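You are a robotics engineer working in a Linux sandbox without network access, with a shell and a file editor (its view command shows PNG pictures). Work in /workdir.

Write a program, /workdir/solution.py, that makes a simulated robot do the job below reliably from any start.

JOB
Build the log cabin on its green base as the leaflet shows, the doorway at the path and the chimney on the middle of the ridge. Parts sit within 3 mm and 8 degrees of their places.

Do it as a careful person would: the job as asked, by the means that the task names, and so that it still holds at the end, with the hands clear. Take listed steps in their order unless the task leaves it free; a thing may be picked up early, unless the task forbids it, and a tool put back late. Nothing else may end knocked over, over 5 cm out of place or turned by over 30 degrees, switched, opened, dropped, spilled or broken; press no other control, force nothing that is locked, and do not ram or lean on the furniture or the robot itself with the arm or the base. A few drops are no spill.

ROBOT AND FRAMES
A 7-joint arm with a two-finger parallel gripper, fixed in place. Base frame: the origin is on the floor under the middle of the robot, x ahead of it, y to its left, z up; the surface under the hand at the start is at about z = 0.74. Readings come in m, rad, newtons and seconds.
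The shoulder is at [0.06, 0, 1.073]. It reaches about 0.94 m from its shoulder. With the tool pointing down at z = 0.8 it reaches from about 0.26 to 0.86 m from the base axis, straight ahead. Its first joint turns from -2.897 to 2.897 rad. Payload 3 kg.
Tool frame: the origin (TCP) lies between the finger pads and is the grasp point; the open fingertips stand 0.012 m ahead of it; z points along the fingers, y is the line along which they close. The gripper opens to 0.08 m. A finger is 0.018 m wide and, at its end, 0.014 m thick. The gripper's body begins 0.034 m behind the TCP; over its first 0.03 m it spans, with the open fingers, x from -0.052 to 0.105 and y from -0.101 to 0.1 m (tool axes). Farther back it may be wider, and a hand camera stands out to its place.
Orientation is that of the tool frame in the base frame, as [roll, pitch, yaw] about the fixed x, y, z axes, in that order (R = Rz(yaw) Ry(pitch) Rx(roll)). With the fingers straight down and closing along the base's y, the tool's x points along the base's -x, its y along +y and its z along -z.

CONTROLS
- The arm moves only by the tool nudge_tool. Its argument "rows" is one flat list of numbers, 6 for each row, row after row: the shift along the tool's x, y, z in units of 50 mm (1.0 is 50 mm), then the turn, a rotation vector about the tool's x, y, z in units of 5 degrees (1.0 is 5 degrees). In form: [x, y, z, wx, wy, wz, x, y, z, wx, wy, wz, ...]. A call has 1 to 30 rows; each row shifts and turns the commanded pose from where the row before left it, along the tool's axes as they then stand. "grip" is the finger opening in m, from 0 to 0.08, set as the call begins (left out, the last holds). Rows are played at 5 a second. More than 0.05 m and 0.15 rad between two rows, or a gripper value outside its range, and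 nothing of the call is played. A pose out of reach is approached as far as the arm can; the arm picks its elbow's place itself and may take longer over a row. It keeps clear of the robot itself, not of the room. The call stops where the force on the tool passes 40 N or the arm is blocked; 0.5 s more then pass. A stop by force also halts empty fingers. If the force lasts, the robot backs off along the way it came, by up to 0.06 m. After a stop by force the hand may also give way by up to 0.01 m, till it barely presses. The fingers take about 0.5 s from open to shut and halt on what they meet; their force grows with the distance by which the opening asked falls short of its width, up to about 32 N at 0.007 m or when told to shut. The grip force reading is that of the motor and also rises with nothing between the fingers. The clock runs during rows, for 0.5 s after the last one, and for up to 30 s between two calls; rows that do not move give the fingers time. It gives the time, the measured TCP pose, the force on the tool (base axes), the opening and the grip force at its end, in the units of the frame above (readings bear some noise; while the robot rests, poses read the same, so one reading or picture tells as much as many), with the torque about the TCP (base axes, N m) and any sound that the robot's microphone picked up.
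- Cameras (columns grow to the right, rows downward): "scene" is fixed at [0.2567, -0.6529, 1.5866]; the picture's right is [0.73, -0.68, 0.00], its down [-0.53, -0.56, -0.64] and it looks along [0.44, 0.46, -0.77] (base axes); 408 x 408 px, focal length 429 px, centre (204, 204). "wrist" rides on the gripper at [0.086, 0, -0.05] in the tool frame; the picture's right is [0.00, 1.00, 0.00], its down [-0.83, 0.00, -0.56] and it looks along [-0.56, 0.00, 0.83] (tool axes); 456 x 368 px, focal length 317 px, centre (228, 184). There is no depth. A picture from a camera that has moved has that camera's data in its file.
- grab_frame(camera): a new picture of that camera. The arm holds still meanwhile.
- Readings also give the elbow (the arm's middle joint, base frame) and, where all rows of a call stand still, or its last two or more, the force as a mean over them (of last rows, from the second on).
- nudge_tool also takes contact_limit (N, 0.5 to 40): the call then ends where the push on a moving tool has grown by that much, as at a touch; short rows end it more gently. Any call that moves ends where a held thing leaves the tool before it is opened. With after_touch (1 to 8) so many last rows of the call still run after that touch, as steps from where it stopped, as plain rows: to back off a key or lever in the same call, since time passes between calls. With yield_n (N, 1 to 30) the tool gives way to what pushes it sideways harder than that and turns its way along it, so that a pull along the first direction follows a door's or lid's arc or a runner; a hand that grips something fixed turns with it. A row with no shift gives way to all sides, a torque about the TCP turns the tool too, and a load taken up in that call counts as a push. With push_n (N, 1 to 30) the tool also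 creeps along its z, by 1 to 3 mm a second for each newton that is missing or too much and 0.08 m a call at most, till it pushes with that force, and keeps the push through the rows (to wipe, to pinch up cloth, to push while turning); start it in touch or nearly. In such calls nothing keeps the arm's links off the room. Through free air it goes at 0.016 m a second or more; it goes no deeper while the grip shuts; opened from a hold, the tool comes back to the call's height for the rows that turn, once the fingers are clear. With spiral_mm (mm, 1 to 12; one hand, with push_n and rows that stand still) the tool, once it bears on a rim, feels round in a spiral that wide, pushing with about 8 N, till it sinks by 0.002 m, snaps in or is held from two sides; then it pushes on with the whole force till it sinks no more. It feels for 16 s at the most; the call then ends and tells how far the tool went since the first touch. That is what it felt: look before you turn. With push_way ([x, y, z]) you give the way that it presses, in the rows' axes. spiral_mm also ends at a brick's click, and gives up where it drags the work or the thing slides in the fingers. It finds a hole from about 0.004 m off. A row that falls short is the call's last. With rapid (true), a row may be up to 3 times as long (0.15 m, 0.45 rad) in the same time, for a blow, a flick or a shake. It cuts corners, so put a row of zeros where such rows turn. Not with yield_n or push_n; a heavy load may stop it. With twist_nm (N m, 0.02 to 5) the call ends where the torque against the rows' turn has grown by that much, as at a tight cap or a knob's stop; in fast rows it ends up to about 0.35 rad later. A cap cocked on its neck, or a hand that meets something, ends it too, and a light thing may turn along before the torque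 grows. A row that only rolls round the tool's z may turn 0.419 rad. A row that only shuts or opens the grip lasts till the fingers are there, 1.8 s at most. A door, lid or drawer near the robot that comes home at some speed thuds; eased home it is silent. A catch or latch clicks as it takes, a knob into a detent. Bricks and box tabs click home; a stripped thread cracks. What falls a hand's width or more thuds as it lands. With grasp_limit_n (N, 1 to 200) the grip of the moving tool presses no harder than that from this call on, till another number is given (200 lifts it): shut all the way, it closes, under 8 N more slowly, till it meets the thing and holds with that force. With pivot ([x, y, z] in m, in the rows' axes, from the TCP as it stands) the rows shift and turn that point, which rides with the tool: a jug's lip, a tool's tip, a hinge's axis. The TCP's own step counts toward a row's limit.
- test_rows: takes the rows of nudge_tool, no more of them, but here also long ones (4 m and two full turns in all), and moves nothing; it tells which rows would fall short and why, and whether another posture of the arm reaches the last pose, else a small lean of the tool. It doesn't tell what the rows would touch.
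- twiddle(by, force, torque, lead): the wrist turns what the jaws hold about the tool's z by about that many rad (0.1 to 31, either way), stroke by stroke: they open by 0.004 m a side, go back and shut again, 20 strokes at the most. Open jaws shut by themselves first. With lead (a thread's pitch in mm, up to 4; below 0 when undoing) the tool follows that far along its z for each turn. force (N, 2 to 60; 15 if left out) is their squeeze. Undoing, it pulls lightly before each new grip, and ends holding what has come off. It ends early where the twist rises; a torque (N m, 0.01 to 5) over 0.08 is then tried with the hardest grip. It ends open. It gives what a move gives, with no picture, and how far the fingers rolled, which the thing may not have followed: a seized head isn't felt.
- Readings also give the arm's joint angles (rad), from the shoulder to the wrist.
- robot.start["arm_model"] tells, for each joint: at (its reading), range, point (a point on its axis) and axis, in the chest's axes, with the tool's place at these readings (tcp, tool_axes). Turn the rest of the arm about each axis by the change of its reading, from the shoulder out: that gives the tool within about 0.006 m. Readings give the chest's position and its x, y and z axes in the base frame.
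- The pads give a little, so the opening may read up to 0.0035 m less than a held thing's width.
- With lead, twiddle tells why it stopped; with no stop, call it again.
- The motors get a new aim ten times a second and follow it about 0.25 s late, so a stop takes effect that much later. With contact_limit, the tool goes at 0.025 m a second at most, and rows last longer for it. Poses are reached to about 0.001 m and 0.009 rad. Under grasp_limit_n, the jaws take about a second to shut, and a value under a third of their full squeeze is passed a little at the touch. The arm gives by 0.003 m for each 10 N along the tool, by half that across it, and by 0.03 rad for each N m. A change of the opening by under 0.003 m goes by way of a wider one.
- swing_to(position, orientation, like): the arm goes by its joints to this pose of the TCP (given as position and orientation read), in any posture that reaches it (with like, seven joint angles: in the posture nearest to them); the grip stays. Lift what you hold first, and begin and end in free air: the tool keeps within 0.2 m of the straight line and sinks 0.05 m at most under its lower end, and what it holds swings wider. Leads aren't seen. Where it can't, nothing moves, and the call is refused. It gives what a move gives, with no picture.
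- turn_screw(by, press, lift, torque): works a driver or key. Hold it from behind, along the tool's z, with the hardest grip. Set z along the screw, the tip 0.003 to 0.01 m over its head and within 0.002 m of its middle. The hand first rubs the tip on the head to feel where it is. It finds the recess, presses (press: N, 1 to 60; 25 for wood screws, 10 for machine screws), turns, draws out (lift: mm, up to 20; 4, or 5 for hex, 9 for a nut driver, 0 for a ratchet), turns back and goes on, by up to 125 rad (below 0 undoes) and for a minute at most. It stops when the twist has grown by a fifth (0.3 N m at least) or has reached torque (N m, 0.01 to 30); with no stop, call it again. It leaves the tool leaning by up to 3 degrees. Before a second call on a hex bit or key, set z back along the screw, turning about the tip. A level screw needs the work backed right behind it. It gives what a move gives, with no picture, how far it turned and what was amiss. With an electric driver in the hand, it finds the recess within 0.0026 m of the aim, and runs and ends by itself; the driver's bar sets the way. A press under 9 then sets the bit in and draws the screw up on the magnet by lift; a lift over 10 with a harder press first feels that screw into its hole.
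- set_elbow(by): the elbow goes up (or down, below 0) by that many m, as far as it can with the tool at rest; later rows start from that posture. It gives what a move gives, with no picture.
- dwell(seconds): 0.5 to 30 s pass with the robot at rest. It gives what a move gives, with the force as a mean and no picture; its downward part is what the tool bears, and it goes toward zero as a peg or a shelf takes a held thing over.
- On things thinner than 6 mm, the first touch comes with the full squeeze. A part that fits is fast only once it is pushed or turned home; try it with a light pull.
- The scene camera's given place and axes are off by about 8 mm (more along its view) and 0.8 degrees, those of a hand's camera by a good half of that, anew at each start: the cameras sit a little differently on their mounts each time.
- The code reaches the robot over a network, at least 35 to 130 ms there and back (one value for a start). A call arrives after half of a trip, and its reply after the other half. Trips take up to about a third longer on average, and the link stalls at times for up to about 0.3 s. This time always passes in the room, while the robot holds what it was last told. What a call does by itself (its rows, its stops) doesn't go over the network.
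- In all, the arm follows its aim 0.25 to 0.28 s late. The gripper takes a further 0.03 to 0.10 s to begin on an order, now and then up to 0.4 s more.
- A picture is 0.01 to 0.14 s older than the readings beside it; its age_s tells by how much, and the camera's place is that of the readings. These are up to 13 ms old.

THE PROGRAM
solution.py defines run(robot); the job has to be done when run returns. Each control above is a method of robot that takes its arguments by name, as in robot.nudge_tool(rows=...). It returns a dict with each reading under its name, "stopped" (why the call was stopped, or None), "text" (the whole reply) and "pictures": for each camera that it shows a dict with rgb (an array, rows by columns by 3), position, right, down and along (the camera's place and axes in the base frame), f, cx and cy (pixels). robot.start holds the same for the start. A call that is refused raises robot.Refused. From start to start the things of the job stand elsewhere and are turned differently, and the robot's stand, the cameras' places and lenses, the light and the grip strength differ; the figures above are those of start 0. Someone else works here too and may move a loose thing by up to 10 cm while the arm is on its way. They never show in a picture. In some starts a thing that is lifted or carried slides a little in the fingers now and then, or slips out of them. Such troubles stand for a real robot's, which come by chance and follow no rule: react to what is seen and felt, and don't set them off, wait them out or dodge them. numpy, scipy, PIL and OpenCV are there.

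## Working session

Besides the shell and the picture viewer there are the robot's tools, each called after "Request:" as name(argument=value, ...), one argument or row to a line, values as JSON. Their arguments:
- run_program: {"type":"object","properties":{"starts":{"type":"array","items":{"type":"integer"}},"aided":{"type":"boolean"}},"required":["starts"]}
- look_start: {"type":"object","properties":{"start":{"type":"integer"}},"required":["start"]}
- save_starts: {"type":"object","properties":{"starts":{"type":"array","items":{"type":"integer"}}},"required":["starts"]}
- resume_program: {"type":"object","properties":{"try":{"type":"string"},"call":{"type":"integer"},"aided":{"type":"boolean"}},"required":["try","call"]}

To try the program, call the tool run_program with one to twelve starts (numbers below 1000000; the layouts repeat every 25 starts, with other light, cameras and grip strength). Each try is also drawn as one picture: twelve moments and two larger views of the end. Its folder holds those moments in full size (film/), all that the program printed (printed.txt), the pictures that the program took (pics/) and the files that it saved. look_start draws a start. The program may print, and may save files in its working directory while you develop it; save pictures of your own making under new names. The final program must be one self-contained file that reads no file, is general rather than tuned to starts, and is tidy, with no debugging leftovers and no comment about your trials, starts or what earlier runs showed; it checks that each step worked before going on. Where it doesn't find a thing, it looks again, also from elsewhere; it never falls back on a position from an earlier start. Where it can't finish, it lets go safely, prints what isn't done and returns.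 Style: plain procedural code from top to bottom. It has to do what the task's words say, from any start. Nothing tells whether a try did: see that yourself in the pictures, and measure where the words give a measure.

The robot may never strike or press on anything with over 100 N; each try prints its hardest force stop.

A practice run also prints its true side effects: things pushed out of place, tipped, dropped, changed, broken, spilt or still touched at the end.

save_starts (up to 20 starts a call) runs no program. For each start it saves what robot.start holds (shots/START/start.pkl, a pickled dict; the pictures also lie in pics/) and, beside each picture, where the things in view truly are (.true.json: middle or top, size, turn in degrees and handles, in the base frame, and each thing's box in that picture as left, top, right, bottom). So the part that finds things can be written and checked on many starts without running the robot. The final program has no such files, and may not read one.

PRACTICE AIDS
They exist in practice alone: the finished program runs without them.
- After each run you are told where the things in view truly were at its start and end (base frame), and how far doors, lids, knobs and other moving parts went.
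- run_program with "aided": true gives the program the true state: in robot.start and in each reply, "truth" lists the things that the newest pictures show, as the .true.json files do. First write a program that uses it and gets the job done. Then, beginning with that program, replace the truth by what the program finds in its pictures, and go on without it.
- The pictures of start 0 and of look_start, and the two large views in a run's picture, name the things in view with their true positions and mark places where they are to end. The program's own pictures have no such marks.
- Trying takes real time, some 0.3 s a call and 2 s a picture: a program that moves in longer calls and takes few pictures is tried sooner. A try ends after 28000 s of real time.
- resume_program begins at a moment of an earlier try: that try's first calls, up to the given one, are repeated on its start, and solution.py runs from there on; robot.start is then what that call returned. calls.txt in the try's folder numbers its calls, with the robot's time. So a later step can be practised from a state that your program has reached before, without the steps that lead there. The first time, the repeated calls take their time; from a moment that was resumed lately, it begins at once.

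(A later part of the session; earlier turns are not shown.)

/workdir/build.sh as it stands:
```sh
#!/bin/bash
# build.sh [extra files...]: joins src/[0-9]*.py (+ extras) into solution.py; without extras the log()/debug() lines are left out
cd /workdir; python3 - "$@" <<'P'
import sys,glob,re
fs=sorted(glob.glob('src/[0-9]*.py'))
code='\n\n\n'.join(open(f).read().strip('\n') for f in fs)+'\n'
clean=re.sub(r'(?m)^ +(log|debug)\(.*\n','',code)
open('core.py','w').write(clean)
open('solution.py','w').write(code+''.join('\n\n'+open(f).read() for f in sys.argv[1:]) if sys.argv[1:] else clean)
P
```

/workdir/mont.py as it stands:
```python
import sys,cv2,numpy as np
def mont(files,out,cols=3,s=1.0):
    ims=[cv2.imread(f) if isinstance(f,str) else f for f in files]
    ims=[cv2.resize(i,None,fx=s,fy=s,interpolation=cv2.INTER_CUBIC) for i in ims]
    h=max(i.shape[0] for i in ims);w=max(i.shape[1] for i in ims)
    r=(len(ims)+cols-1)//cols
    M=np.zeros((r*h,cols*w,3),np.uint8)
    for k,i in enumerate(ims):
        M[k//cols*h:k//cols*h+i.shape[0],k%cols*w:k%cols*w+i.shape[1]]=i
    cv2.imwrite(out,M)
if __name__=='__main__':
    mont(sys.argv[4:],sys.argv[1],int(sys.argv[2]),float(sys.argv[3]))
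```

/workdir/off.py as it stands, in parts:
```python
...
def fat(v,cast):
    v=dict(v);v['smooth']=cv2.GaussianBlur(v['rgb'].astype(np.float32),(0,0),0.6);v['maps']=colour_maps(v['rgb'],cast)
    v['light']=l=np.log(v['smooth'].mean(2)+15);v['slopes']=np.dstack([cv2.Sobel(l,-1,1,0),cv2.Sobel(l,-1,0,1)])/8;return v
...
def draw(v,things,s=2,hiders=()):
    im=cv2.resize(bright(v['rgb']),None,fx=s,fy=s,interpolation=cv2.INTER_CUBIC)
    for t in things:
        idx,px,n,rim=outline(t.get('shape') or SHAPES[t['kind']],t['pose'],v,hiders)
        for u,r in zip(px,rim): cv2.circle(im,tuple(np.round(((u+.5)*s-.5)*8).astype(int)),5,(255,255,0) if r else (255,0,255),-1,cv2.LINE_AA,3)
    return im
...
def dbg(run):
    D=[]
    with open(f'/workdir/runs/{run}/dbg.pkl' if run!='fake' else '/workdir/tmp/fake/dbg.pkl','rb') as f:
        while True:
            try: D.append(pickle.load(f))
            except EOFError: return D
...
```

```bash
cd /workdir && grep -h '^cal' runs/05[4-8]_start*/log.txt | cut -c1-120; grep -h '^found' runs/058_start*/log.txt; grep -v '^~\|search$\|leaning\|miss\|seen\|gone' runs/058_start255/log.txt | cut -c1-200 | sed -n 1,70p
```

```text
cal [0. 0. 0. 0. 0. 0. 0.83 0.88 0.82 0.81 0.84 0.77]
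cal [0. 0. 0. 0. 0. 0. 0.84 0.88 0.82 0.86 0.87 0.77]
cal [0. 0. 0. 0. 0. 0. 0.83 0.87 0.83 0.86 0.84 0.76]
cal [0. 0. 0. 0. 0. 0. 0.83 0.87 0.81 0.84 0.83 0.76]
cal [0. 0. 0. 0. 0. 0. 0.83 0.88 0.84 0.88 0.85 0.75]
cal [0. 0. 0. 0. 0. 0. 0.84 0.88 0.84 0.89 0.84 0.79]
cal [0. 0. 0. 0. 0. 0. 0.84 0.87 0.82 0.87 0.84 0.77]
cal [0. 0. 0. 0. 0. 0. 0.83 0.85 0.78 0.87 0.85 0.75]
cal [0. 0. 0. 0. 0. 0. 0.83 0.88 0.78 0.87 0.82 0.77]
cal [0. 0. 0. 0. 0. 0. 0.84 0.87 0.78 0.89 0.86 0.77]
cal [0. 0. 0. 0. 0. 0. 0.83 0.89 0.78 0.87 0.86 0.77]
cal [0. 0. 0. 0. 0. 0. 0.83 0.88 0.81 0.87 0.86 0.78]
cal [0. 0. 0. 0. 0. 0. 0.82 0.87 0.82 0.82 0.85 0.78]
cal [0. 0. 0. 0. 0. 0. 0.83 0.87 0.78 0.84 0.85 0.77]
cal [0. 0. 0. 0. 0. 0. 0.82 0.87 0.83 0.85 0.85 0.75]
cal [0. 0. 0. 0. 0. 0. 0.84 0.89 0.86 0.81 0.84 0.78]
cal [0. 0. 0. 0. 0. 0. 0.83 0.89 0.8 0.83 0.87 0.77]
cal [0. 0. 0. 0. 0. 0. 0.85 0.88 0.79 0.74 0.84 0.76]
cal [0. 0. 0. 0. 0. 0. 0.83 0.88 0.83 0.79 0.84 0.79]
cal [0. 0. 0. 0. 0. 0. 0.81 0.87 0.77 0.85 0.83 0.74]
cal [0. 0. 0. 0. 0. 0. 0.82 0.86 0.79 0.88 0.86 0.78]
cal [0. 0. 0. 0. 0. 0. 0.83 0.87 0.81 0.83 0.86 0.76]
cal [0. 0. 0. 0. 0. 0. 0.83 0.88 0.78 0.8 0.86 0.75]
cal [0. 0. 0. 0. 0. 0. 0.84 0.86 0.74 0.87 0.86 0.78]
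cal [0. 0. 0. 0. 0. 0. 0.84 0.87 0.79 0.82 0.84 0.77]
cal [0. 0. 0. 0. 0. 0. 0.82 0.87 0.8 0.8 0.84 0.74]
cal [0. 0. 0. 0. 0. 0. 0.84 0.88 0.81 0.85 0.84 0.78]
cal [0. 0. 0. 0. 0. 0. 0.83 0.88 0.82 0.87 0.84 0.78]
cal [0. 0. 0. 0. 0. 0.02 0.82 0.74 0.76 0.63 0.72 0.23]
cal [0. 0. 0. 0. 0. 0. 0.85 0.89 0.85 0.92 0.89 0.79]
cal [0. 0. 0. 0. 0. 0. 0.82 0.88 0.78 0.88 0.86 0.76]
cal [0. 0. 0. 0. 0. 0. 0.83 0.84 0.79 0.85 0.85 0.77]
cal [0. 0. 0. 0. 0. 0. 0.84 0.88 0.82 0.81 0.85 0.76]
cal [0. 0. 0. 0. 0. 0. 0.84 0.9 0.81 0.86 0.86 0.78]
cal [0. 0. 0. 0. 0. 0. 0.81 0.85 0.81 0.8 0.83 0.75]
cal [0. 0. 0. 0. 0. 0. 0.81 0.89 0.82 0.87 0.87 0.77]
found 19 black 0 mount [1.9 2.5 5. 0.1 -0.2 0.3] [544. 495.3 764.3]
found 19 black 2 mount [-2.8 -0.5 2.5 -0.1 0.2 0.4] [709.7 -36.3 764.2]
found 19 black 0 mount [-3.3 2.8 -5.1 0.2 -0.4 -0.5] [641.2 16.7 764.4]
found 19 black 0 mount [0.5 4.9 0.5 0.1 -0.1 -0.1] [635.3 -84.6 764.1]
found 18 black 0 mount [1.3 0.9 3.4 0. -0.4 -1.5] [638.7 -40.9 763.6]
found 19 black 0 mount [-1. 0.7 -5.8 -0. -0.2 0.4] [623.2 -88.9 763.7]
found 19 black 0 mount [-2.4 -1.6 1.9 0.1 -0.2 -0.2] [680.5 -98.5 764.8]
found 19 black 1 mount [-0.9 1.3 -3.3 0.4 0.1 -0.] [502.3 531.1 763.5]
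found 19 black 3 mount [1.1 -0.4 -4.7 -0. -0.2 -0.] [693.2 19.4 764.5]
found 19 black 0 mount [0.6 -2.1 3.1 -0.2 0.1 0.5] [488.8 580.7 764.3]
found 19 black 0 mount [-0.1 1.5 -0. -0.2 0.2 -0.1] [706.5 18.6 763.7]
found 19 black 0 mount [0.7 1.4 -12.5 0.2 0.1 -0.1] [578.7 454.9 763.9]
cal [0. 0. 0. 0. 0. 0.02 0.82 0.74 0.76 0.63 0.72 0.23]
   0 survey
found 18 black 0 mount [1.3 0.9 3.4 0. -0.4 -1.5] [638.7 -40.9 763.6]
0 door log t 211.1 from [674. -104. 779.5] [-0.38 0.49 0.79] grasp [0. 1.9 11.8] [0. -0.26 -0.97] 21 [0. 0. 1.] False
   5 close [3.3 5.5 -2.8 0.3 -0.9 -2.] 0.45
   blocked [0.4 2.8 -51. -0.1 -0.1 0.] [-0.2, 0.5, 0.3] 
0 end log t 523.1 from [637.3 -97.3 774.7] [-0.05 0.25 0.97] grasp [0. 0. 9.] [0. 0. -1.] 26 [0. 0. 1.] False
   18 close [-2.4 2.3 -4.1 -0.7 -0.7 0.1] 0.47
0 end log t 537.4 from [634.7 -94.1 771.5] [-0.04 0.24 0.97] grasp [-10. 0. 12.] [0. 0. -1.] 34 [0. 0. 1.] False
   19 close [-0.7 0.5 -0.3 -1.1 -0.8 -0.] 0.54
   blocked [-0.8 0.5 -49.5 0.1 0.1 -0.] [-0.6, -0.3, 0.6] 
0 end log t 665.4 from [642.7 -11.2 800.2] [0.5 -0.22 0.84] grasp [0. 0. 6.] [0. 0. -1.] 34 [0. 0. 1.] False
   24 close [2.2 -0.3 -5.4 -1.3 0.4 -5.6] 0.15
   blocked [0.3 1.4 -49.7 0.1 -0.1 0.1] [0.1, -0.7, 0.6] 
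0 door log t 737.2 from [417.6 167.2 749.4] [0.02 0.02 1.] grasp [0. 0. 6.] [0. 0. -1.] 62 [0. -0. 1.] True
   29 close [-5.4 1. -0.3 1.2 -1.1 1.1] 0.79
0 door log t 748.4 from [414.8 171.8 749.2] [0. 0. 1.] grasp [0. 0. 6.] [0. 0. -1.] 62 [0. -0. 1.] True
   30 close [0.2 0.4 0. 0. -0. -0.1] 0.82
   31 close [-1. -0. 0.1 0.3 -0.6 0.1] 0.8
   32 hold [-0. -0. 1. 0.2 -0. 0.] 0.17
   aside 0.0413
   33 hold [0. -0. 0.9 0.3 -0. 0.] 0.26
   34 hold [-0. -0. 0.7 0.2 -0. 0.] 0.21
   seat [-0.69 0.87 -0.55 0. 0.09 -0.26] [1.4, 0.2, 0.5] 0.0413 es on the row's line, as far along as the tool got
   35 FOLLOW [611.7 -55.4 763.6]
0 door log t 811.7 from [568. 131.9 757.6] [0. 0.01 1.] grasp [0. 0. 6.] [0. 0. -1.] 62 [0. -0. 1.] True
   39 close [2.2 -0.4 0.4 -0.4 0.2 1.] 0.8
   40 close [-0.8 0.2 0.2 0.9 -0.9 0.1] 0.65
   41 hold [-0. -0. 2. 0.1 -0. 0.] 0.26
   aside 0.0413
   42 hold [-0. -0. 1.5 0.1 -0. 0.] 0.23
   43 hold [0. -0. 1.6 0.3 -0. 0.] 0.23
   seat [0.4 0.5 -1.1 0.1 -0.2 -0.1] [0.2, -0.5, -0.2] 0.0413 es on the row's line, as far along as the tool got
0 door log t 866.8 from [723.3 119.6 758.6] [0. 0. 1.] grasp [0. 0. 6.] [0. 0. -1.] 62 [0. -0. 1.] True
   46 close [-0.3 -5.4 -0.6 -0. 0.1 0.6] 0.8
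0 door log t 877.1 from [726.7 115.4 758.] [0. 0. 1.] grasp [0. 0. 6.] [0. 0. -1.] 62 [0. -0. 1.] True
   47 close [-0.2 0.2 -0. 0. 0. -0.1] 0.79
   48 close [-0.9 -0.3 0.6 0.3 -0. 0.1] 0.78
   49 hold [0. -0. 1.2 0.3 -0. 0.] 0.28
   aside 0.0416
   50 hold [-0.1 -0. 1.5 0.4 -0. 0.] 0.29
   51 hold [0. -0. 1.3 0.2 -0. 0.] 0.27
   seat [-0.11 -0.13 -0.75 0.12 0.02 0.19] [-0.1, 0.8, 1.2] 0.0416 es on the row's line, as far along as the tool got
0 door log t 923.2 from [435.9 158.2 749.1] [0. 0. 1.] grasp [0. 0. 6.] [0. 0. -1.] 62 [0. -0. 1.] True
   54 close [-2.3 7.7 0.1 0.1 -0.2 -0.1] 0.84
0 door log t 933.6 from [442.2 163.3 749.2] [0. 0. 1.] grasp [0. 0. 6.] [0. 0. -1.] 62 [0. -0. 1.] True
   55 close [0.1 0.2 0. 0. -0. 0.] 0.87
   56 close [-1. 0.2 0.3 0.6 -1. -0.4] 0.83
   57 hold [-0. -0. 1. 0.3 -0. 0.] 0.3
   seat [-0.2 -0.9 4.2 0.1 0. 0.2] [-0.3, -0.7, 0.6] 0.0417 es on the row's line, as far along as the tool got
   rub [-0.7 -0.3 4.1 0.1 0. 0.2] [0.4, 0.2, -0.6]
   rub [-0.9 -0.4 4. -0. 0.1 0.2] [-2.9, 2.1, 3.4]
   rub [0.1 0.3 3.9 -0.1 0.1 0.2] [-4.7, 2.9, 2.4]
   58 hold [0. -0. 1.1 0.7 -0. -0.] 0.26
   seat [0. 0.1 4.1 0.2 -0.2 -0.1] [-0.4, 0.9, -0.7] 0.0417 es on the row's line, as far along as the tool got
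   rub [0.3 -0.1 3.6 0.2 -0.2 -0.1] [-1.5, 0.3, 1.8]
   rub [-1. 0.8 3.5 0.3 -0.1 -0.1] [0.9, 1.8, 2.6]
   rub [-0.4 0.1 3.9 0.2 -0.1 -0.1] [0.6, 3.5, 1.9]
   59 hold [-0. -0. 1.3 0.7 -0. 0.] 0.34
   seat [0.3 -0.5 4.1 -0.1 0.2 -0.1] [0.5, 0.3, 0.7] 0.0417 es on the row's line, as far along as the tool got
   rub [0.1 -0.1 3.9 -0.2 0.2 -0.1] [0.0, -1.1, -0.2]
   rub [0.3 -1.2 4. -0.3 0.2 -0.1] [-3.9, -0.7, 0.8]
   rub [-0.6 0.3 3.8 -0.2 0.2 -0.1] [-4.4, 2.2, 3.5]
   60 hold [0. -0. 1.2 0.9 -0. 0.] 0.34
   seat [0.4 -0.2 5.8 0.2 -0.2 -0.2] [0.1, 0.4, 0.3] 0.0417 es on the row's line, as far along as the tool got
   rub [-0.3 -1.5 4.1 0.2 -0.2 -0.2] [0.3, 1.2, 2.7]
   rub [-1. 0.2 3.9 0.2 -0.2 -0.2] [0.0, 0.3, 0.6]
   rub [-0.9 0.3 3.6 -0. 0. 0.] [-0.9, 3.0, 2.8]
   61 hold [0.1 -0. 1.4 0.7 -0. 0.] 0.27
   seat [0.27 0.61 -0.84 0.11 -0.09 -0.07] [0.3, 0.0, 0.4] 0.0417 es on the row's line, as far along as the tool got
```

```bash
cd /workdir && cat src/30_see.py; cat off.py | head -80
```

```text
# ---------------------------------------------------------------- pictures

def chroma(rgb):
    """Red over green, green over blue and brightness, all as logarithms."""
    logs = cv2.GaussianBlur(np.log(rgb.astype(np.float32) + 4), (0, 0), 0.8)
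    return logs[..., 0] - logs[..., 1], logs[..., 1] - logs[..., 2], logs.mean(2)


def colour_cast(pictures):
    """The tint of the grey things in these pictures."""
    red, yellow, light = np.hstack([np.reshape(chroma(rgb), (3, -1))[:, ::7] for rgb in pictures])
    tints = np.c_[red, yellow][(light > 3.8) & (light < 5.3)]
    cast = np.array([0.0, 0.06])
    for radius in (0.2, 0.12, 0.06):
        near = tints[np.linalg.norm(tints - cast, axis=1) < radius]
        if len(near):
            cast = np.median(near, axis=0)
    return cast


def black_level(views):
    """By how many grey levels the deepest shadows in the views are too light for the colour maps."""
    darkest = np.median([np.percentile(view["smooth"].mean(2), 0.3) for view in views])
    return int(np.clip(darkest - 10, 0, 8))


def colour_maps(rgb, cast):
    """For each colour of the kit, how well each pixel matches it (0 to 1)."""
    red, yellow, light = chroma(rgb)
    vivid = np.interp(light, (2.3, 2.9, 3.5, 4.0, 4.6, 5.05, 5.4), (0.6, 0.85, 1.1, 1.05, 0.9, 0.66, 0.42))
    faded = np.interp(light, (5.0, 5.55), (1, 0.3))
    red, yellow = (red - cast[0] * faded) / vivid, (yellow - cast[1] * faded) / vivid
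    hue = np.arctan2(yellow, red) / DEG
    strength = np.hypot(red, yellow)
    lawn = ramp(strength, 0.25, 0.42) * ramp(hue, 92, 101) * ramp(hue, 128, 120)
    grey = ramp(strength, 0.24, 0.14)
    dark = ramp(light, 3.45, 2.75)
    brownish = np.maximum(ramp(hue, 20, 30) * ramp(red, 0.95, 0.8), ramp(light, 3.4, 3.1))
    well_lit = ramp(light, 2.9, 3.1) * ramp(light, 5.44, 5.4)
    maps = {"wood": ramp(red + 0.13 * dark, 0.33, 0.5) * brownish,
            "red": ramp(red, 0.45, 0.8) * ramp(hue, 32, 24),
            "green": ramp(-red, 0.25, 0.5) * ramp(abs(hue), 118, 128),
            "board": ramp(red, 0.1, 0.16) * ramp(red, 0.4, 0.32) * ramp(yellow, 0.42, 0.34),
            "bare": ramp(red - 0.25 * ramp(yellow, 0.3, 0.5), -0.06, -0.02) * well_lit,
            "lawn": lawn, "path": 1 - lawn, "grey": grey, "paper": grey}
    return {name: image.astype(np.float16) for name, image in maps.items()}


def make_view(picture, cast, black=0):
    camera = shift(*picture["position"])
    axes = np.c_[picture["right"], picture["down"], picture["along"]]
    camera[:3, :3] = Rotation.from_matrix(axes).as_matrix()
    rgb = np.clip(np.asarray(picture["rgb"], int) - black, 0, 255).astype(np.uint8)
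    smooth = cv2.GaussianBlur(rgb.astype(np.float32), (0, 0), 0.6)
    light = np.log(smooth.mean(2) + 15)
    return {"rgb": rgb, "smooth": smooth, "light": light, "maps": colour_maps(rgb, cast),
            "slopes": np.dstack([cv2.Sobel(light, -1, 1, 0), cv2.Sobel(light, -1, 0, 1)]) / 8,
            "nominal": camera, "camera": camera, "f": picture["f"],
            "centre": np.array([picture["cx"], picture["cy"]]) - 0.5, "fingers": []}


def snap(world):
    """A picture of the hand camera, with the camera's true place."""
    picture = world["robot"].grab_frame(camera="wrist")["pictures"]["wrist"]
    view = make_view(picture, world["cast"], world["black"])
    view["camera"] = view["nominal"] @ world["mount"]
    view["tool"] = world["tool"]
    view["fingers"] = [(finger_solids(world["reading"]["gripper_width"]), world["tool"])]
    return view


def project(view, points):
    local = apply(inverse(view["camera"]), points)
    return local[:, :2] / np.maximum(local[:, 2:], MM) * view["f"] + view["centre"]


def unproject(view, pixels, height):
    """The points at this height that the pixels show."""
    rays = np.c_[(pixels - view["centre"]) / view["f"], np.ones(len(pixels))] @ view["camera"][:3, :3].T
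    eye = view["camera"][:3, 3]
    return eye + rays * (height - eye[2]) / np.minimum(rays[:, 2:], -0.01)


def pick_pixels(image, pixels):
    """Image values at a table (rows by columns by 2) of pixels."""
    return cv2.remap(np.float32(image), np.float32(pixels), None, cv2.INTER_LINEAR, borderMode=cv2.BORDER_REPLICATE)


def in_sight(view, points, hiders=()):
    """Which points are in the picture and not behind the fingers or the hiders (solids, pose)."""
    pixels = project(view, points)
    seen = (pixels > 3).all(1) & (pixels < np.array(view["rgb"].shape[1::-1]) - 4).all(1)
    for solids, pose in view["fingers"] + list(hiders):
        back = inverse(pose)
        seen[seen] = first_hit(solids, apply(back, view["camera"][:3, 3]), apply(back, points[seen])) > 0.997
    return seen


def unexplained(view, hiders):
    """A mask of the pixels that show none of the hiders."""
    mask = np.ones(view["rgb"].shape[:2], np.uint8)
    for solids, pose in hiders:
        for solid in solids:
            pixels = np.clip(project(view, apply(pose, solid["corners"])), -30000, 30000)
            cv2.fillConvexPoly(mask, cv2.convexHull(np.round(pixels).astype(np.int32)), 0)
    return cv2.erode(mask, np.ones((5, 5)))


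def viewpoint(world, target, distance, yaw, tilt):
    """The free tool pose nearest to one from which the camera looks at the target as asked."""
    lens = world["lens"]
    slant = np.arccos(lens[2, 2])
    choices = grid(np.arange(-180, 180, 15) * DEG, np.arange(4, 62, 6) * DEG, (1, 1.25, 1.6, 2.2))
    costs = abs(choices[:, 0]) / (30 * DEG) + abs(choices[:, 1] - tilt) / (15 * DEG) + 4 * choices[:, 2]
    for swing, lean, farther in choices[np.argsort(costs)]:
        pose = turn(z=yaw + swing) @ turn(y=slant - lean) @ DOWN
        pose = shift(*target - apply(pose @ lens, (0, 0, distance * farther))) @ pose
        if reachable(world, pose) and clearance(world, apply(pose, hand_points(world, WIDE_OPEN))) > 25 * MM:
            return pose
    return None


def look(world, target, distance, yaw, tilt):
    """A picture of the target, looking along yaw and tilted from straight down."""
    pose = viewpoint(world, target, distance, yaw, tilt)
    if pose is not None:
        travel(world, pose, grip=WIDE_OPEN)
    return snap(world)


# ---------------------------------------------------------------- fitting outlines

def outline(shape, pose, view, hiders=()):
    """The shape's edge samples that the view shows: indices, pixels, normals, and which are on its rim."""
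    points, tangents, normals_a, normals_b = shape["samples"].transpose(1, 0, 2)
    eye = apply(inverse(pose), view["camera"][:3, 3])
    facing_a, facing_b = (((eye - points) * normals).sum(1) > 0 for normals in (normals_a, normals_b))
    crease = facing_a & facing_b & ((normals_a * normals_b).sum(1) < 0.6)
    outward = normals_a + normals_b
    index = np.nonzero((facing_a != facing_b) | crease)[0]
    index = index[first_hit(shape["solids"], eye, points[index] + 0.1 * MM * outward[index]) > 0.995]
    index = index[in_sight(view, apply(pose, points[index]), hiders)]
    pixels = project(view, apply(pose, points[index]))
    along = project(view, apply(pose, points[index] + 0.1 * MM * tangents[index])) - pixels
    away = project(view, apply(pose, points[index] + 0.1 * MM * outward[index])) - pixels
    normals = along[:, ::-1] * (1, -1) / (np.linalg.norm(along, axis=1)[:, None] + 1e-12)
    normals *= np.where((normals * away).sum(1) < 0, -1, 1)[:, None]
    sideways = normals @ (inverse(pose) @ view["camera"])[:3, :2].T
    beyond = points[index] + sideways * np.linalg.norm(points[index] - eye, axis=1)[:, None] * 1.2 / view["f"]
    rim = np.zeros(len(index), bool)
    for colour in set(shape["colours"][index]):
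        own = shape["colours"][index] == colour
        rim[own] = np.isinf(first_hit([s for s in shape["solids"] if s["colour"] == colour], eye, beyond[own]))
    return index, pixels, normals, rim


def find_edges(shape, pose, view, reach, hiders=()):
    """For each sample of the outline, the likeliest edge within reach (in pixels; close up, in half millimetres)."""
    index, pixels, normals, rim = outline(shape, pose, view, hiders)
    if reach > 4:
        index, pixels, normals, rim = index[rim], pixels[rim], normals[rim], rim[rim]
    if len(index) == 0:
        return None
    distances = np.linalg.norm(apply(pose, shape["samples"][index, 0]) - view["camera"][:3, 3], axis=1)
    strides = normals * np.maximum(0.5 * MM * view["f"] / distances, 1)[:, None]
    offsets = np.arange(-reach - 2.5, reach + 2.6, 0.5)
    lines = pixels[:, None] + strides[:, None] * offsets[:, None]
    beside = strides[:, None, ::-1] * (1, -1)
    shade = sum(pick_pixels(view["smooth"], lines + k * beside) for k in (-1, 0, 1)) / 3
    match = np.zeros(lines.shape[:2])
    for colour in set(shape["colours"][index]):
        own = shape["colours"][index] == colour
        match[own] = pick_pixels(view["maps"][colour], lines[own])
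    jump = np.linalg.norm(shade[:, 5:-3] - shade[:, 3:-5], axis=2)
    before, here, after = jump[:, :-2], jump[:, 1:-1], jump[:, 2:]
    contrast = here / (shade[:, 5:-5].mean(2) + 25)
    inside = np.maximum(match[:, 2:-8], match[:, :-10])
    beyond = np.minimum(match[:, 8:-2], match[:, 10:]) * np.where(shape["colours"][index] == "grey", 0.6, 1)[:, None]
    leaving = np.clip(inside - beyond, 0, 1) * rim[:, None]
    trust = ramp(contrast, 0.015, 0.08) * (0.05 + 0.25 * inside + leaving) * ((here >= before) & (here > after))
    offsets = offsets[5:-5]
    best = np.arange(len(index)), np.argmax(trust * np.sqrt(here) * np.exp(-(offsets / reach) ** 2), 1)
    bend = np.minimum(before - 2 * here + after, -1e-6)[best]
    found = offsets[best[1]] + np.clip(0.25 * (before - after)[best] / bend, -0.25, 0.25)
    return {"points": shape["samples"][index, 0], "pixels": pixels + strides * found[:, None],
            "normals": normals, "trust": np.minimum(trust[best], 1), "offsets": found, "rim": rim,
            "inside": inside[:, len(offsets) // 2], "contrast": contrast[best], "index": index}


def edge_errors(edges, pose, view):
    """Pixel errors of the edges, and their slopes for steps of the thing and of the camera."""
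    relative = inverse(view["camera"]) @ pose
    local = apply(relative, edges["points"])
    flat = local[:, :2] / local[:, 2:]
    errors = ((flat * view["f"] + view["centre"] - edges["pixels"]) * edges["normals"]).sum(1)
    pull = np.c_[edges["normals"], -(flat * edges["normals"]).sum(1)] * view["f"] / local[:, 2:]
    own = pull @ relative[:3, :3]
    return errors, np.c_[own, np.cross(edges["points"], own)], -np.c_[pull, np.cross(local, pull)]


def leeway(x, y, z, about_x, about_y, about_z, axes=np.eye(4)):
    """Stiffness that holds a fit near its guess, given the play (mm, degrees) along these axes."""
    both = np.kron(np.eye(2), axes[:3, :3])
    return both @ np.diag(np.r_[np.array([x, y, z]) * MM, np.array([about_x, about_y, about_z]) * DEG] ** -2.0) @ both.T


def fit(shape, guess, views, reaches, stiffness, hiders=()):
    """The pose near the guess that lays the shape's outline on the edges in the views."""
    pose = guess
    for reach in reaches:
        found = [(find_edges(shape, pose, view, reach, hiders), view) for view in views]
        for _ in range(3):
            matrix, vector = stiffness.copy(), stiffness @ step_between(guess, pose)
            for edges, view in found:
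                if edges:
                    errors, slopes, _ = edge_errors(edges, pose, view)
                    weights = edges["trust"] / (1 + (errors / (0.3 * reach)) ** 2) / reach ** 2
                    matrix += slopes.T @ (slopes * weights[:, None])
                    vector += slopes.T @ (errors * weights)
            pose = stepped(pose, -np.linalg.solve(matrix, vector))
    return pose


def scan(shape, pose, views, steps, hiders=()):
    """The score and the pose of that shift which lays the shape's outline along the most edges."""
    marks = [np.zeros((len(steps), 20))]
    for view in views:
        index, _, normals, _ = outline(shape, pose, view, hiders)
        if len(index):
            points = apply(pose, shape["samples"][index, 0]) + steps[:, None]
            slope = pick_pixels(view["slopes"], project(view, points.reshape(-1, 3)).reshape(len(steps), -1, 2))
            across, along = (abs((slope * way).sum(2)) for way in (normals, normals[:, ::-1] * (1, -1)))
            marks.append(np.sqrt(ramp(across - 1.5 * along, 0.005, 0.12)))
    scores = np.hstack(marks).mean(1) - 2 * np.linalg.norm(steps, axis=1) ** 2
    return scores.max(), shift(*steps[np.argmax(scores)]) @ pose


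def fit_closely(shape, guess, views, reaches, stiffness, hiders=()):
    """A fit that also sorts out the closely spaced edges across the part. Gives its score and pose."""
    pose = fit(shape, guess, views, reaches, stiffness, hiders)
    shifted = scan(shape, pose, views, np.outer(np.linspace(-6, 6, 41) * MM, pose[:3, 0]), hiders)[1]
    poses = [pose, fit(shape, shifted, views, (4, 3, 2), stiffness, hiders)]
    scores = [agreement(shape, pose, views, hiders) for pose in poses]
    return max(scores), poses[np.argmax(scores - np.array([0, 0.02]))]


def fit_mount(world, views, reaches):
    """Fits the base's pose and the camera's seat on the hand to the views, both at once."""
    base = world["base"]
    for reach in reaches:
        found = [(find_edges(SHAPES["base"], base["pose"], view, reach), view) for view in views]
        for _ in range(4):
            level = shift(*base["pose"][:3, 3]) @ turn(z=heading(base["pose"][:3, 0]))
            matrix = np.zeros((12, 12))
            matrix[:6, :6], matrix[6:, 6:] = leeway(50, 50, 50, 0.01, 0.01, 20), leeway(2, 2, 2, 0.3, 0.3, 0.3)
            vector = matrix @ np.r_[step_between(level, base["pose"]), step_between(np.eye(4), world["mount"])]
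            for edges, view in found:
                if edges:
                    errors, *slopes = edge_errors(edges, base["pose"], view)
                    slopes = np.hstack(slopes)
                    weights = edges["trust"] / (1 + (errors / (0.25 * reach)) ** 2)
                    matrix += slopes.T @ (slopes * weights[:, None])
                    vector += slopes.T @ (errors * weights)
            step = -np.linalg.solve(matrix, vector)
            base["pose"], world["mount"] = stepped(base["pose"], step[:6]), stepped(world["mount"], step[6:])
            for view in views:
                view["camera"] = view["nominal"] @ world["mount"]


def agreement(shape, pose, views, hiders=()):
    """How well (0 to 1) the shape fits: its rim has to bound its colour, its outline to lie on edges all round."""
    bounding, sharp = np.full((2, 2, 6), [[0], [1e-6]])
    for view in views:
        edges = find_edges(shape, pose, view, 2, hiders)
        if edges:
            sides = edges["normals"] @ (inverse(pose) @ view["camera"])[:3, :2].T
            shares = np.maximum(np.c_[sides, -sides], 0) ** 4
            close = np.exp(-(edges["offsets"] / 1.3) ** 2)
            bounding += [ramp(edges["trust"], 0.1, 0.6) * close * edges["rim"], edges["rim"]] @ shares
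            sharp += [ramp(edges["contrast"], 0.03, 0.1) * np.sqrt(close), np.ones(len(close))] @ shares
    counts = np.sqrt(bounding[1])
    by_colour = (bounding[0] / bounding[1]) @ counts / max(counts.sum(), 8)
    marks, weights = sharp[:, :3] + sharp[:, 3:]
    by_edges = np.min((marks + 0.7) / (weights + 1))
    return min(by_colour, np.sqrt(by_colour * by_edges))
import pickle,json,time,glob
from core import *
from mont import mont
np.set_printoptions(precision=2,suppress=True,linewidth=170)
U=np.repeat([MM,DEG],3)
class Rb: pass
def bright(rgb,g=0.65): return (255*(rgb[:,:,::-1]/255.)**g).astype(np.uint8)
def fat(v,cast):
    v=dict(v);v['smooth']=cv2.GaussianBlur(v['rgb'].astype(np.float32),(0,0),0.6);v['maps']=colour_maps(v['rgb'],cast)
    v['light']=l=np.log(v['smooth'].mean(2)+15);v['slopes']=np.dstack([cv2.Sobel(l,-1,1,0),cv2.Sobel(l,-1,0,1)])/8;return v
def load(s,run='011'):
    d=pickle.load(open(f'runs/{run}_start{s}/data.pkl','rb'))
    r=Rb();r.start=d['start'];w=new_world(r);w['mount']=d['mount'];w['base']['pose']=d['base'];w['table']=d['base'][2,3]-.024
    return w,[fat(v,w['cast']) for v in d['cal']],[fat(v,w['cast']) for v in d['sur']]
def draw(v,things,s=2,hiders=()):
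    im=cv2.resize(bright(v['rgb']),None,fx=s,fy=s,interpolation=cv2.INTER_CUBIC)
    for t in things:
        idx,px,n,rim=outline(t.get('shape') or SHAPES[t['kind']],t['pose'],v,hiders)
        for u,r in zip(px,rim): cv2.circle(im,tuple(np.round(((u+.5)*s-.5)*8).astype(int)),5,(255,255,0) if r else (255,0,255),-1,cv2.LINE_AA,3)
    return im
def truth(s):
    T={}
    for c in('scene','wrist'):
        for x in json.load(open(f'shots/{s%25}/pics/000_{c}.true.json'))['things']: T[tuple(x['centre'])]=x
    return list(T.values())
STARTS=[2,4,5,7,8,15,16,19,21,24]
def dbg(run):
    D=[]
    with open(f'/workdir/runs/{run}/dbg.pkl' if run!='fake' else '/workdir/tmp/fake/dbg.pkl','rb') as f:
        while True:
            try: D.append(pickle.load(f))
            except EOFError: return D
def full(t): return dict({'doubted':False,'shifted':False,**t},shape=t.get('shape') or SHAPES[t['kind']])
def show(d,s=1,label=''):
    im=draw(d['view'],[d['part']] if d['part'] and d['tag']!='end' else [],s);cv2.putText(im,f"{label} {d['tag']}",(3,14),0,.5,(255,255,255),1);return im
def world_of(D,i):
    d=D[i];return dict(room=d['workbench']@shift(y=.58),cast=d['cast'],mount=d['mount'],base=make_thing('base',d['base']),leaflet=make_thing('leaflet',d['leaflet']),built=[full(t) for t in d['built']],loose=[full(t) for t in d['loose']],boards=D[0]['boards'],shoulder=d['shoulder'],lens=d['lens'],table=d['table'],tool=None,aim=None,workbench=make_thing('workbench',d.get('workbench')),held=None,hold=d.get('hold'),failed=[],doubt=None,hunch=(0,None),black=0)
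```

```bash
cd /workdir && grep -H '^cal' runs/0*_start*/log.txt | python3 -c "
import sys,re
rows=[]
for l in sys.stdin:
    n=l.split('/')[1]; v=[float(x) for x in re.findall(r'-?\d+\.?\d*',l.split('cal',1)[1])]
    if len(v)==12: rows.append((min(v[6:]),n,v))
print(len(rows))
for r in sorted(rows)[:22]: print(r)
print('misfit')
for r in sorted(rows,key=lambda r:-max(r[2][:6]))[:8]: print(r)
"
```

```text
194
(0.0, '037_start51', [0.0, 0.0, 0.0, 0.0, 0.44, 0.54, 0.24, 0.88, 0.28, 0.51, 0.01, 0.0])
(0.0, '038_start86', [0.0, 0.0, 0.03, 0.56, 0.74, 0.53, 0.85, 0.91, 0.27, 0.0, 0.02, 0.02])
(0.0, '051_start4232', [0.0, 0.0, 0.0, 0.63, 0.64, 0.5, 0.83, 0.82, 0.65, 0.0, 0.0, 0.02])
(0.01, '017_start3', [0.0, 0.0, 0.01, 0.25, 0.36, 0.18, 0.64, 0.53, 0.16, 0.01, 0.14, 0.17])
(0.01, '021_start31', [0.0, 0.0, 0.01, 0.45, 0.44, 0.24, 0.81, 0.8, 0.2, 0.01, 0.08, 0.12])
(0.02, '017_start13', [0.0, 0.0, 0.02, 0.19, 0.18, 0.33, 0.84, 0.85, 0.17, 0.03, 0.18, 0.02])
(0.02, '046_start157', [0.0, 0.0, 0.01, 0.25, 0.41, 0.22, 0.77, 0.71, 0.29, 0.02, 0.18, 0.2])
(0.06, '037_start52', [0.0, 0.0, 0.0, 0.35, 0.43, 0.2, 0.8, 0.68, 0.65, 0.06, 0.14, 0.15])
(0.23, '058_start255', [0.0, 0.0, 0.0, 0.0, 0.0, 0.02, 0.82, 0.74, 0.76, 0.63, 0.72, 0.23])
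(0.64, '017_start10', [0.0, 0.0, 0.0, 0.0, 0.0, 0.0, 0.84, 0.82, 0.64, 0.69, 0.8, 0.76])
(0.68, '051_start53', [0.0, 0.0, 0.0, 0.0, 0.0, 0.0, 0.83, 0.84, 0.68, 0.75, 0.82, 0.74])
(0.68, '052_start1227', [0.0, 0.0, 0.0, 0.0, 0.0, 0.0, 0.88, 0.87, 0.68, 0.84, 0.85, 0.76])
(0.69, '042_start140', [0.0, 0.0, 0.0, 0.0, 0.0, 0.0, 0.81, 0.86, 0.8, 0.82, 0.83, 0.69])
(0.71, '037_start53', [0.0, 0.0, 0.0, 0.01, 0.0, 0.0, 0.83, 0.84, 0.73, 0.73, 0.82, 0.71])
(0.72, '021_start42', [0.0, 0.0, 0.0, 0.0, 0.0, 0.0, 0.81, 0.88, 0.79, 0.78, 0.84, 0.72])
(0.72, '033_start53', [0.0, 0.0, 0.0, 0.01, 0.0, 0.0, 0.82, 0.84, 0.72, 0.74, 0.83, 0.72])
(0.72, '049_start190', [0.0, 0.0, 0.0, 0.0, 0.0, 0.0, 0.82, 0.84, 0.79, 0.81, 0.84, 0.72])
(0.72, '052_start190', [0.0, 0.0, 0.0, 0.0, 0.0, 0.0, 0.82, 0.85, 0.78, 0.82, 0.82, 0.72])
(0.73, '042_start111', [0.0, 0.0, 0.0, 0.01, 0.0, 0.0, 0.79, 0.89, 0.73, 0.88, 0.83, 0.79])
(0.74, '021_start39', [0.0, 0.0, 0.0, 0.0, 0.0, 0.0, 0.82, 0.87, 0.79, 0.84, 0.85, 0.74])
(0.74, '033_start60', [0.0, 0.0, 0.0, 0.01, 0.0, 0.0, 0.82, 0.87, 0.79, 0.79, 0.8, 0.74])
(0.74, '037_start60', [0.0, 0.0, 0.0, 0.02, 0.0, 0.0, 0.83, 0.87, 0.74, 0.81, 0.86, 0.75])
misfit
(0.0, '038_start86', [0.0, 0.0, 0.03, 0.56, 0.74, 0.53, 0.85, 0.91, 0.27, 0.0, 0.02, 0.02])
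(0.0, '051_start4232', [0.0, 0.0, 0.0, 0.63, 0.64, 0.5, 0.83, 0.82, 0.65, 0.0, 0.0, 0.02])
(0.0, '037_start51', [0.0, 0.0, 0.0, 0.0, 0.44, 0.54, 0.24, 0.88, 0.28, 0.51, 0.01, 0.0])
(0.01, '021_start31', [0.0, 0.0, 0.01, 0.45, 0.44, 0.24, 0.81, 0.8, 0.2, 0.01, 0.08, 0.12])
(0.06, '037_start52', [0.0, 0.0, 0.0, 0.35, 0.43, 0.2, 0.8, 0.68, 0.65, 0.06, 0.14, 0.15])
(0.02, '046_start157', [0.0, 0.0, 0.01, 0.25, 0.41, 0.22, 0.77, 0.71, 0.29, 0.02, 0.18, 0.2])
(0.01, '017_start3', [0.0, 0.0, 0.01, 0.25, 0.36, 0.18, 0.64, 0.53, 0.16, 0.01, 0.14, 0.17])
(0.02, '017_start13', [0.0, 0.0, 0.02, 0.19, 0.18, 0.33, 0.84, 0.85, 0.17, 0.03, 0.18, 0.02])
```

```bash
cd /workdir && ./build.sh x_dbg.py >/dev/null; python3 - <<'E'
from off import *
D=dbg('058_start255');d=D[0]
print(d.keys())
vs=[fat(v,d['cast']) for v in d['view'][10:]] if isinstance(d['view'],list) else None
if vs is None: 
    print({k:type(v) for k,v in d.items()})
else:
    ims=[draw(v,[dict(kind='base',pose=d['base'])],1) for v in vs]
    mont(ims,'tmp/a.png',3,1)
E
```

```text
dict_keys(['tag', 'view', 'first', 'part', 'ref', 'score', 'hold', 'cast', 'mount', 'base', 'leaflet', 'workbench', 'built', 'loose', 'boards', 'clock', 'shoulder', 'lens', 'table'])
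```

```bash
cd /workdir && ls -la tmp/a.png
```

```text
-rw-r--r-- 1 agent agent 1373511 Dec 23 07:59 tmp/a.png
```

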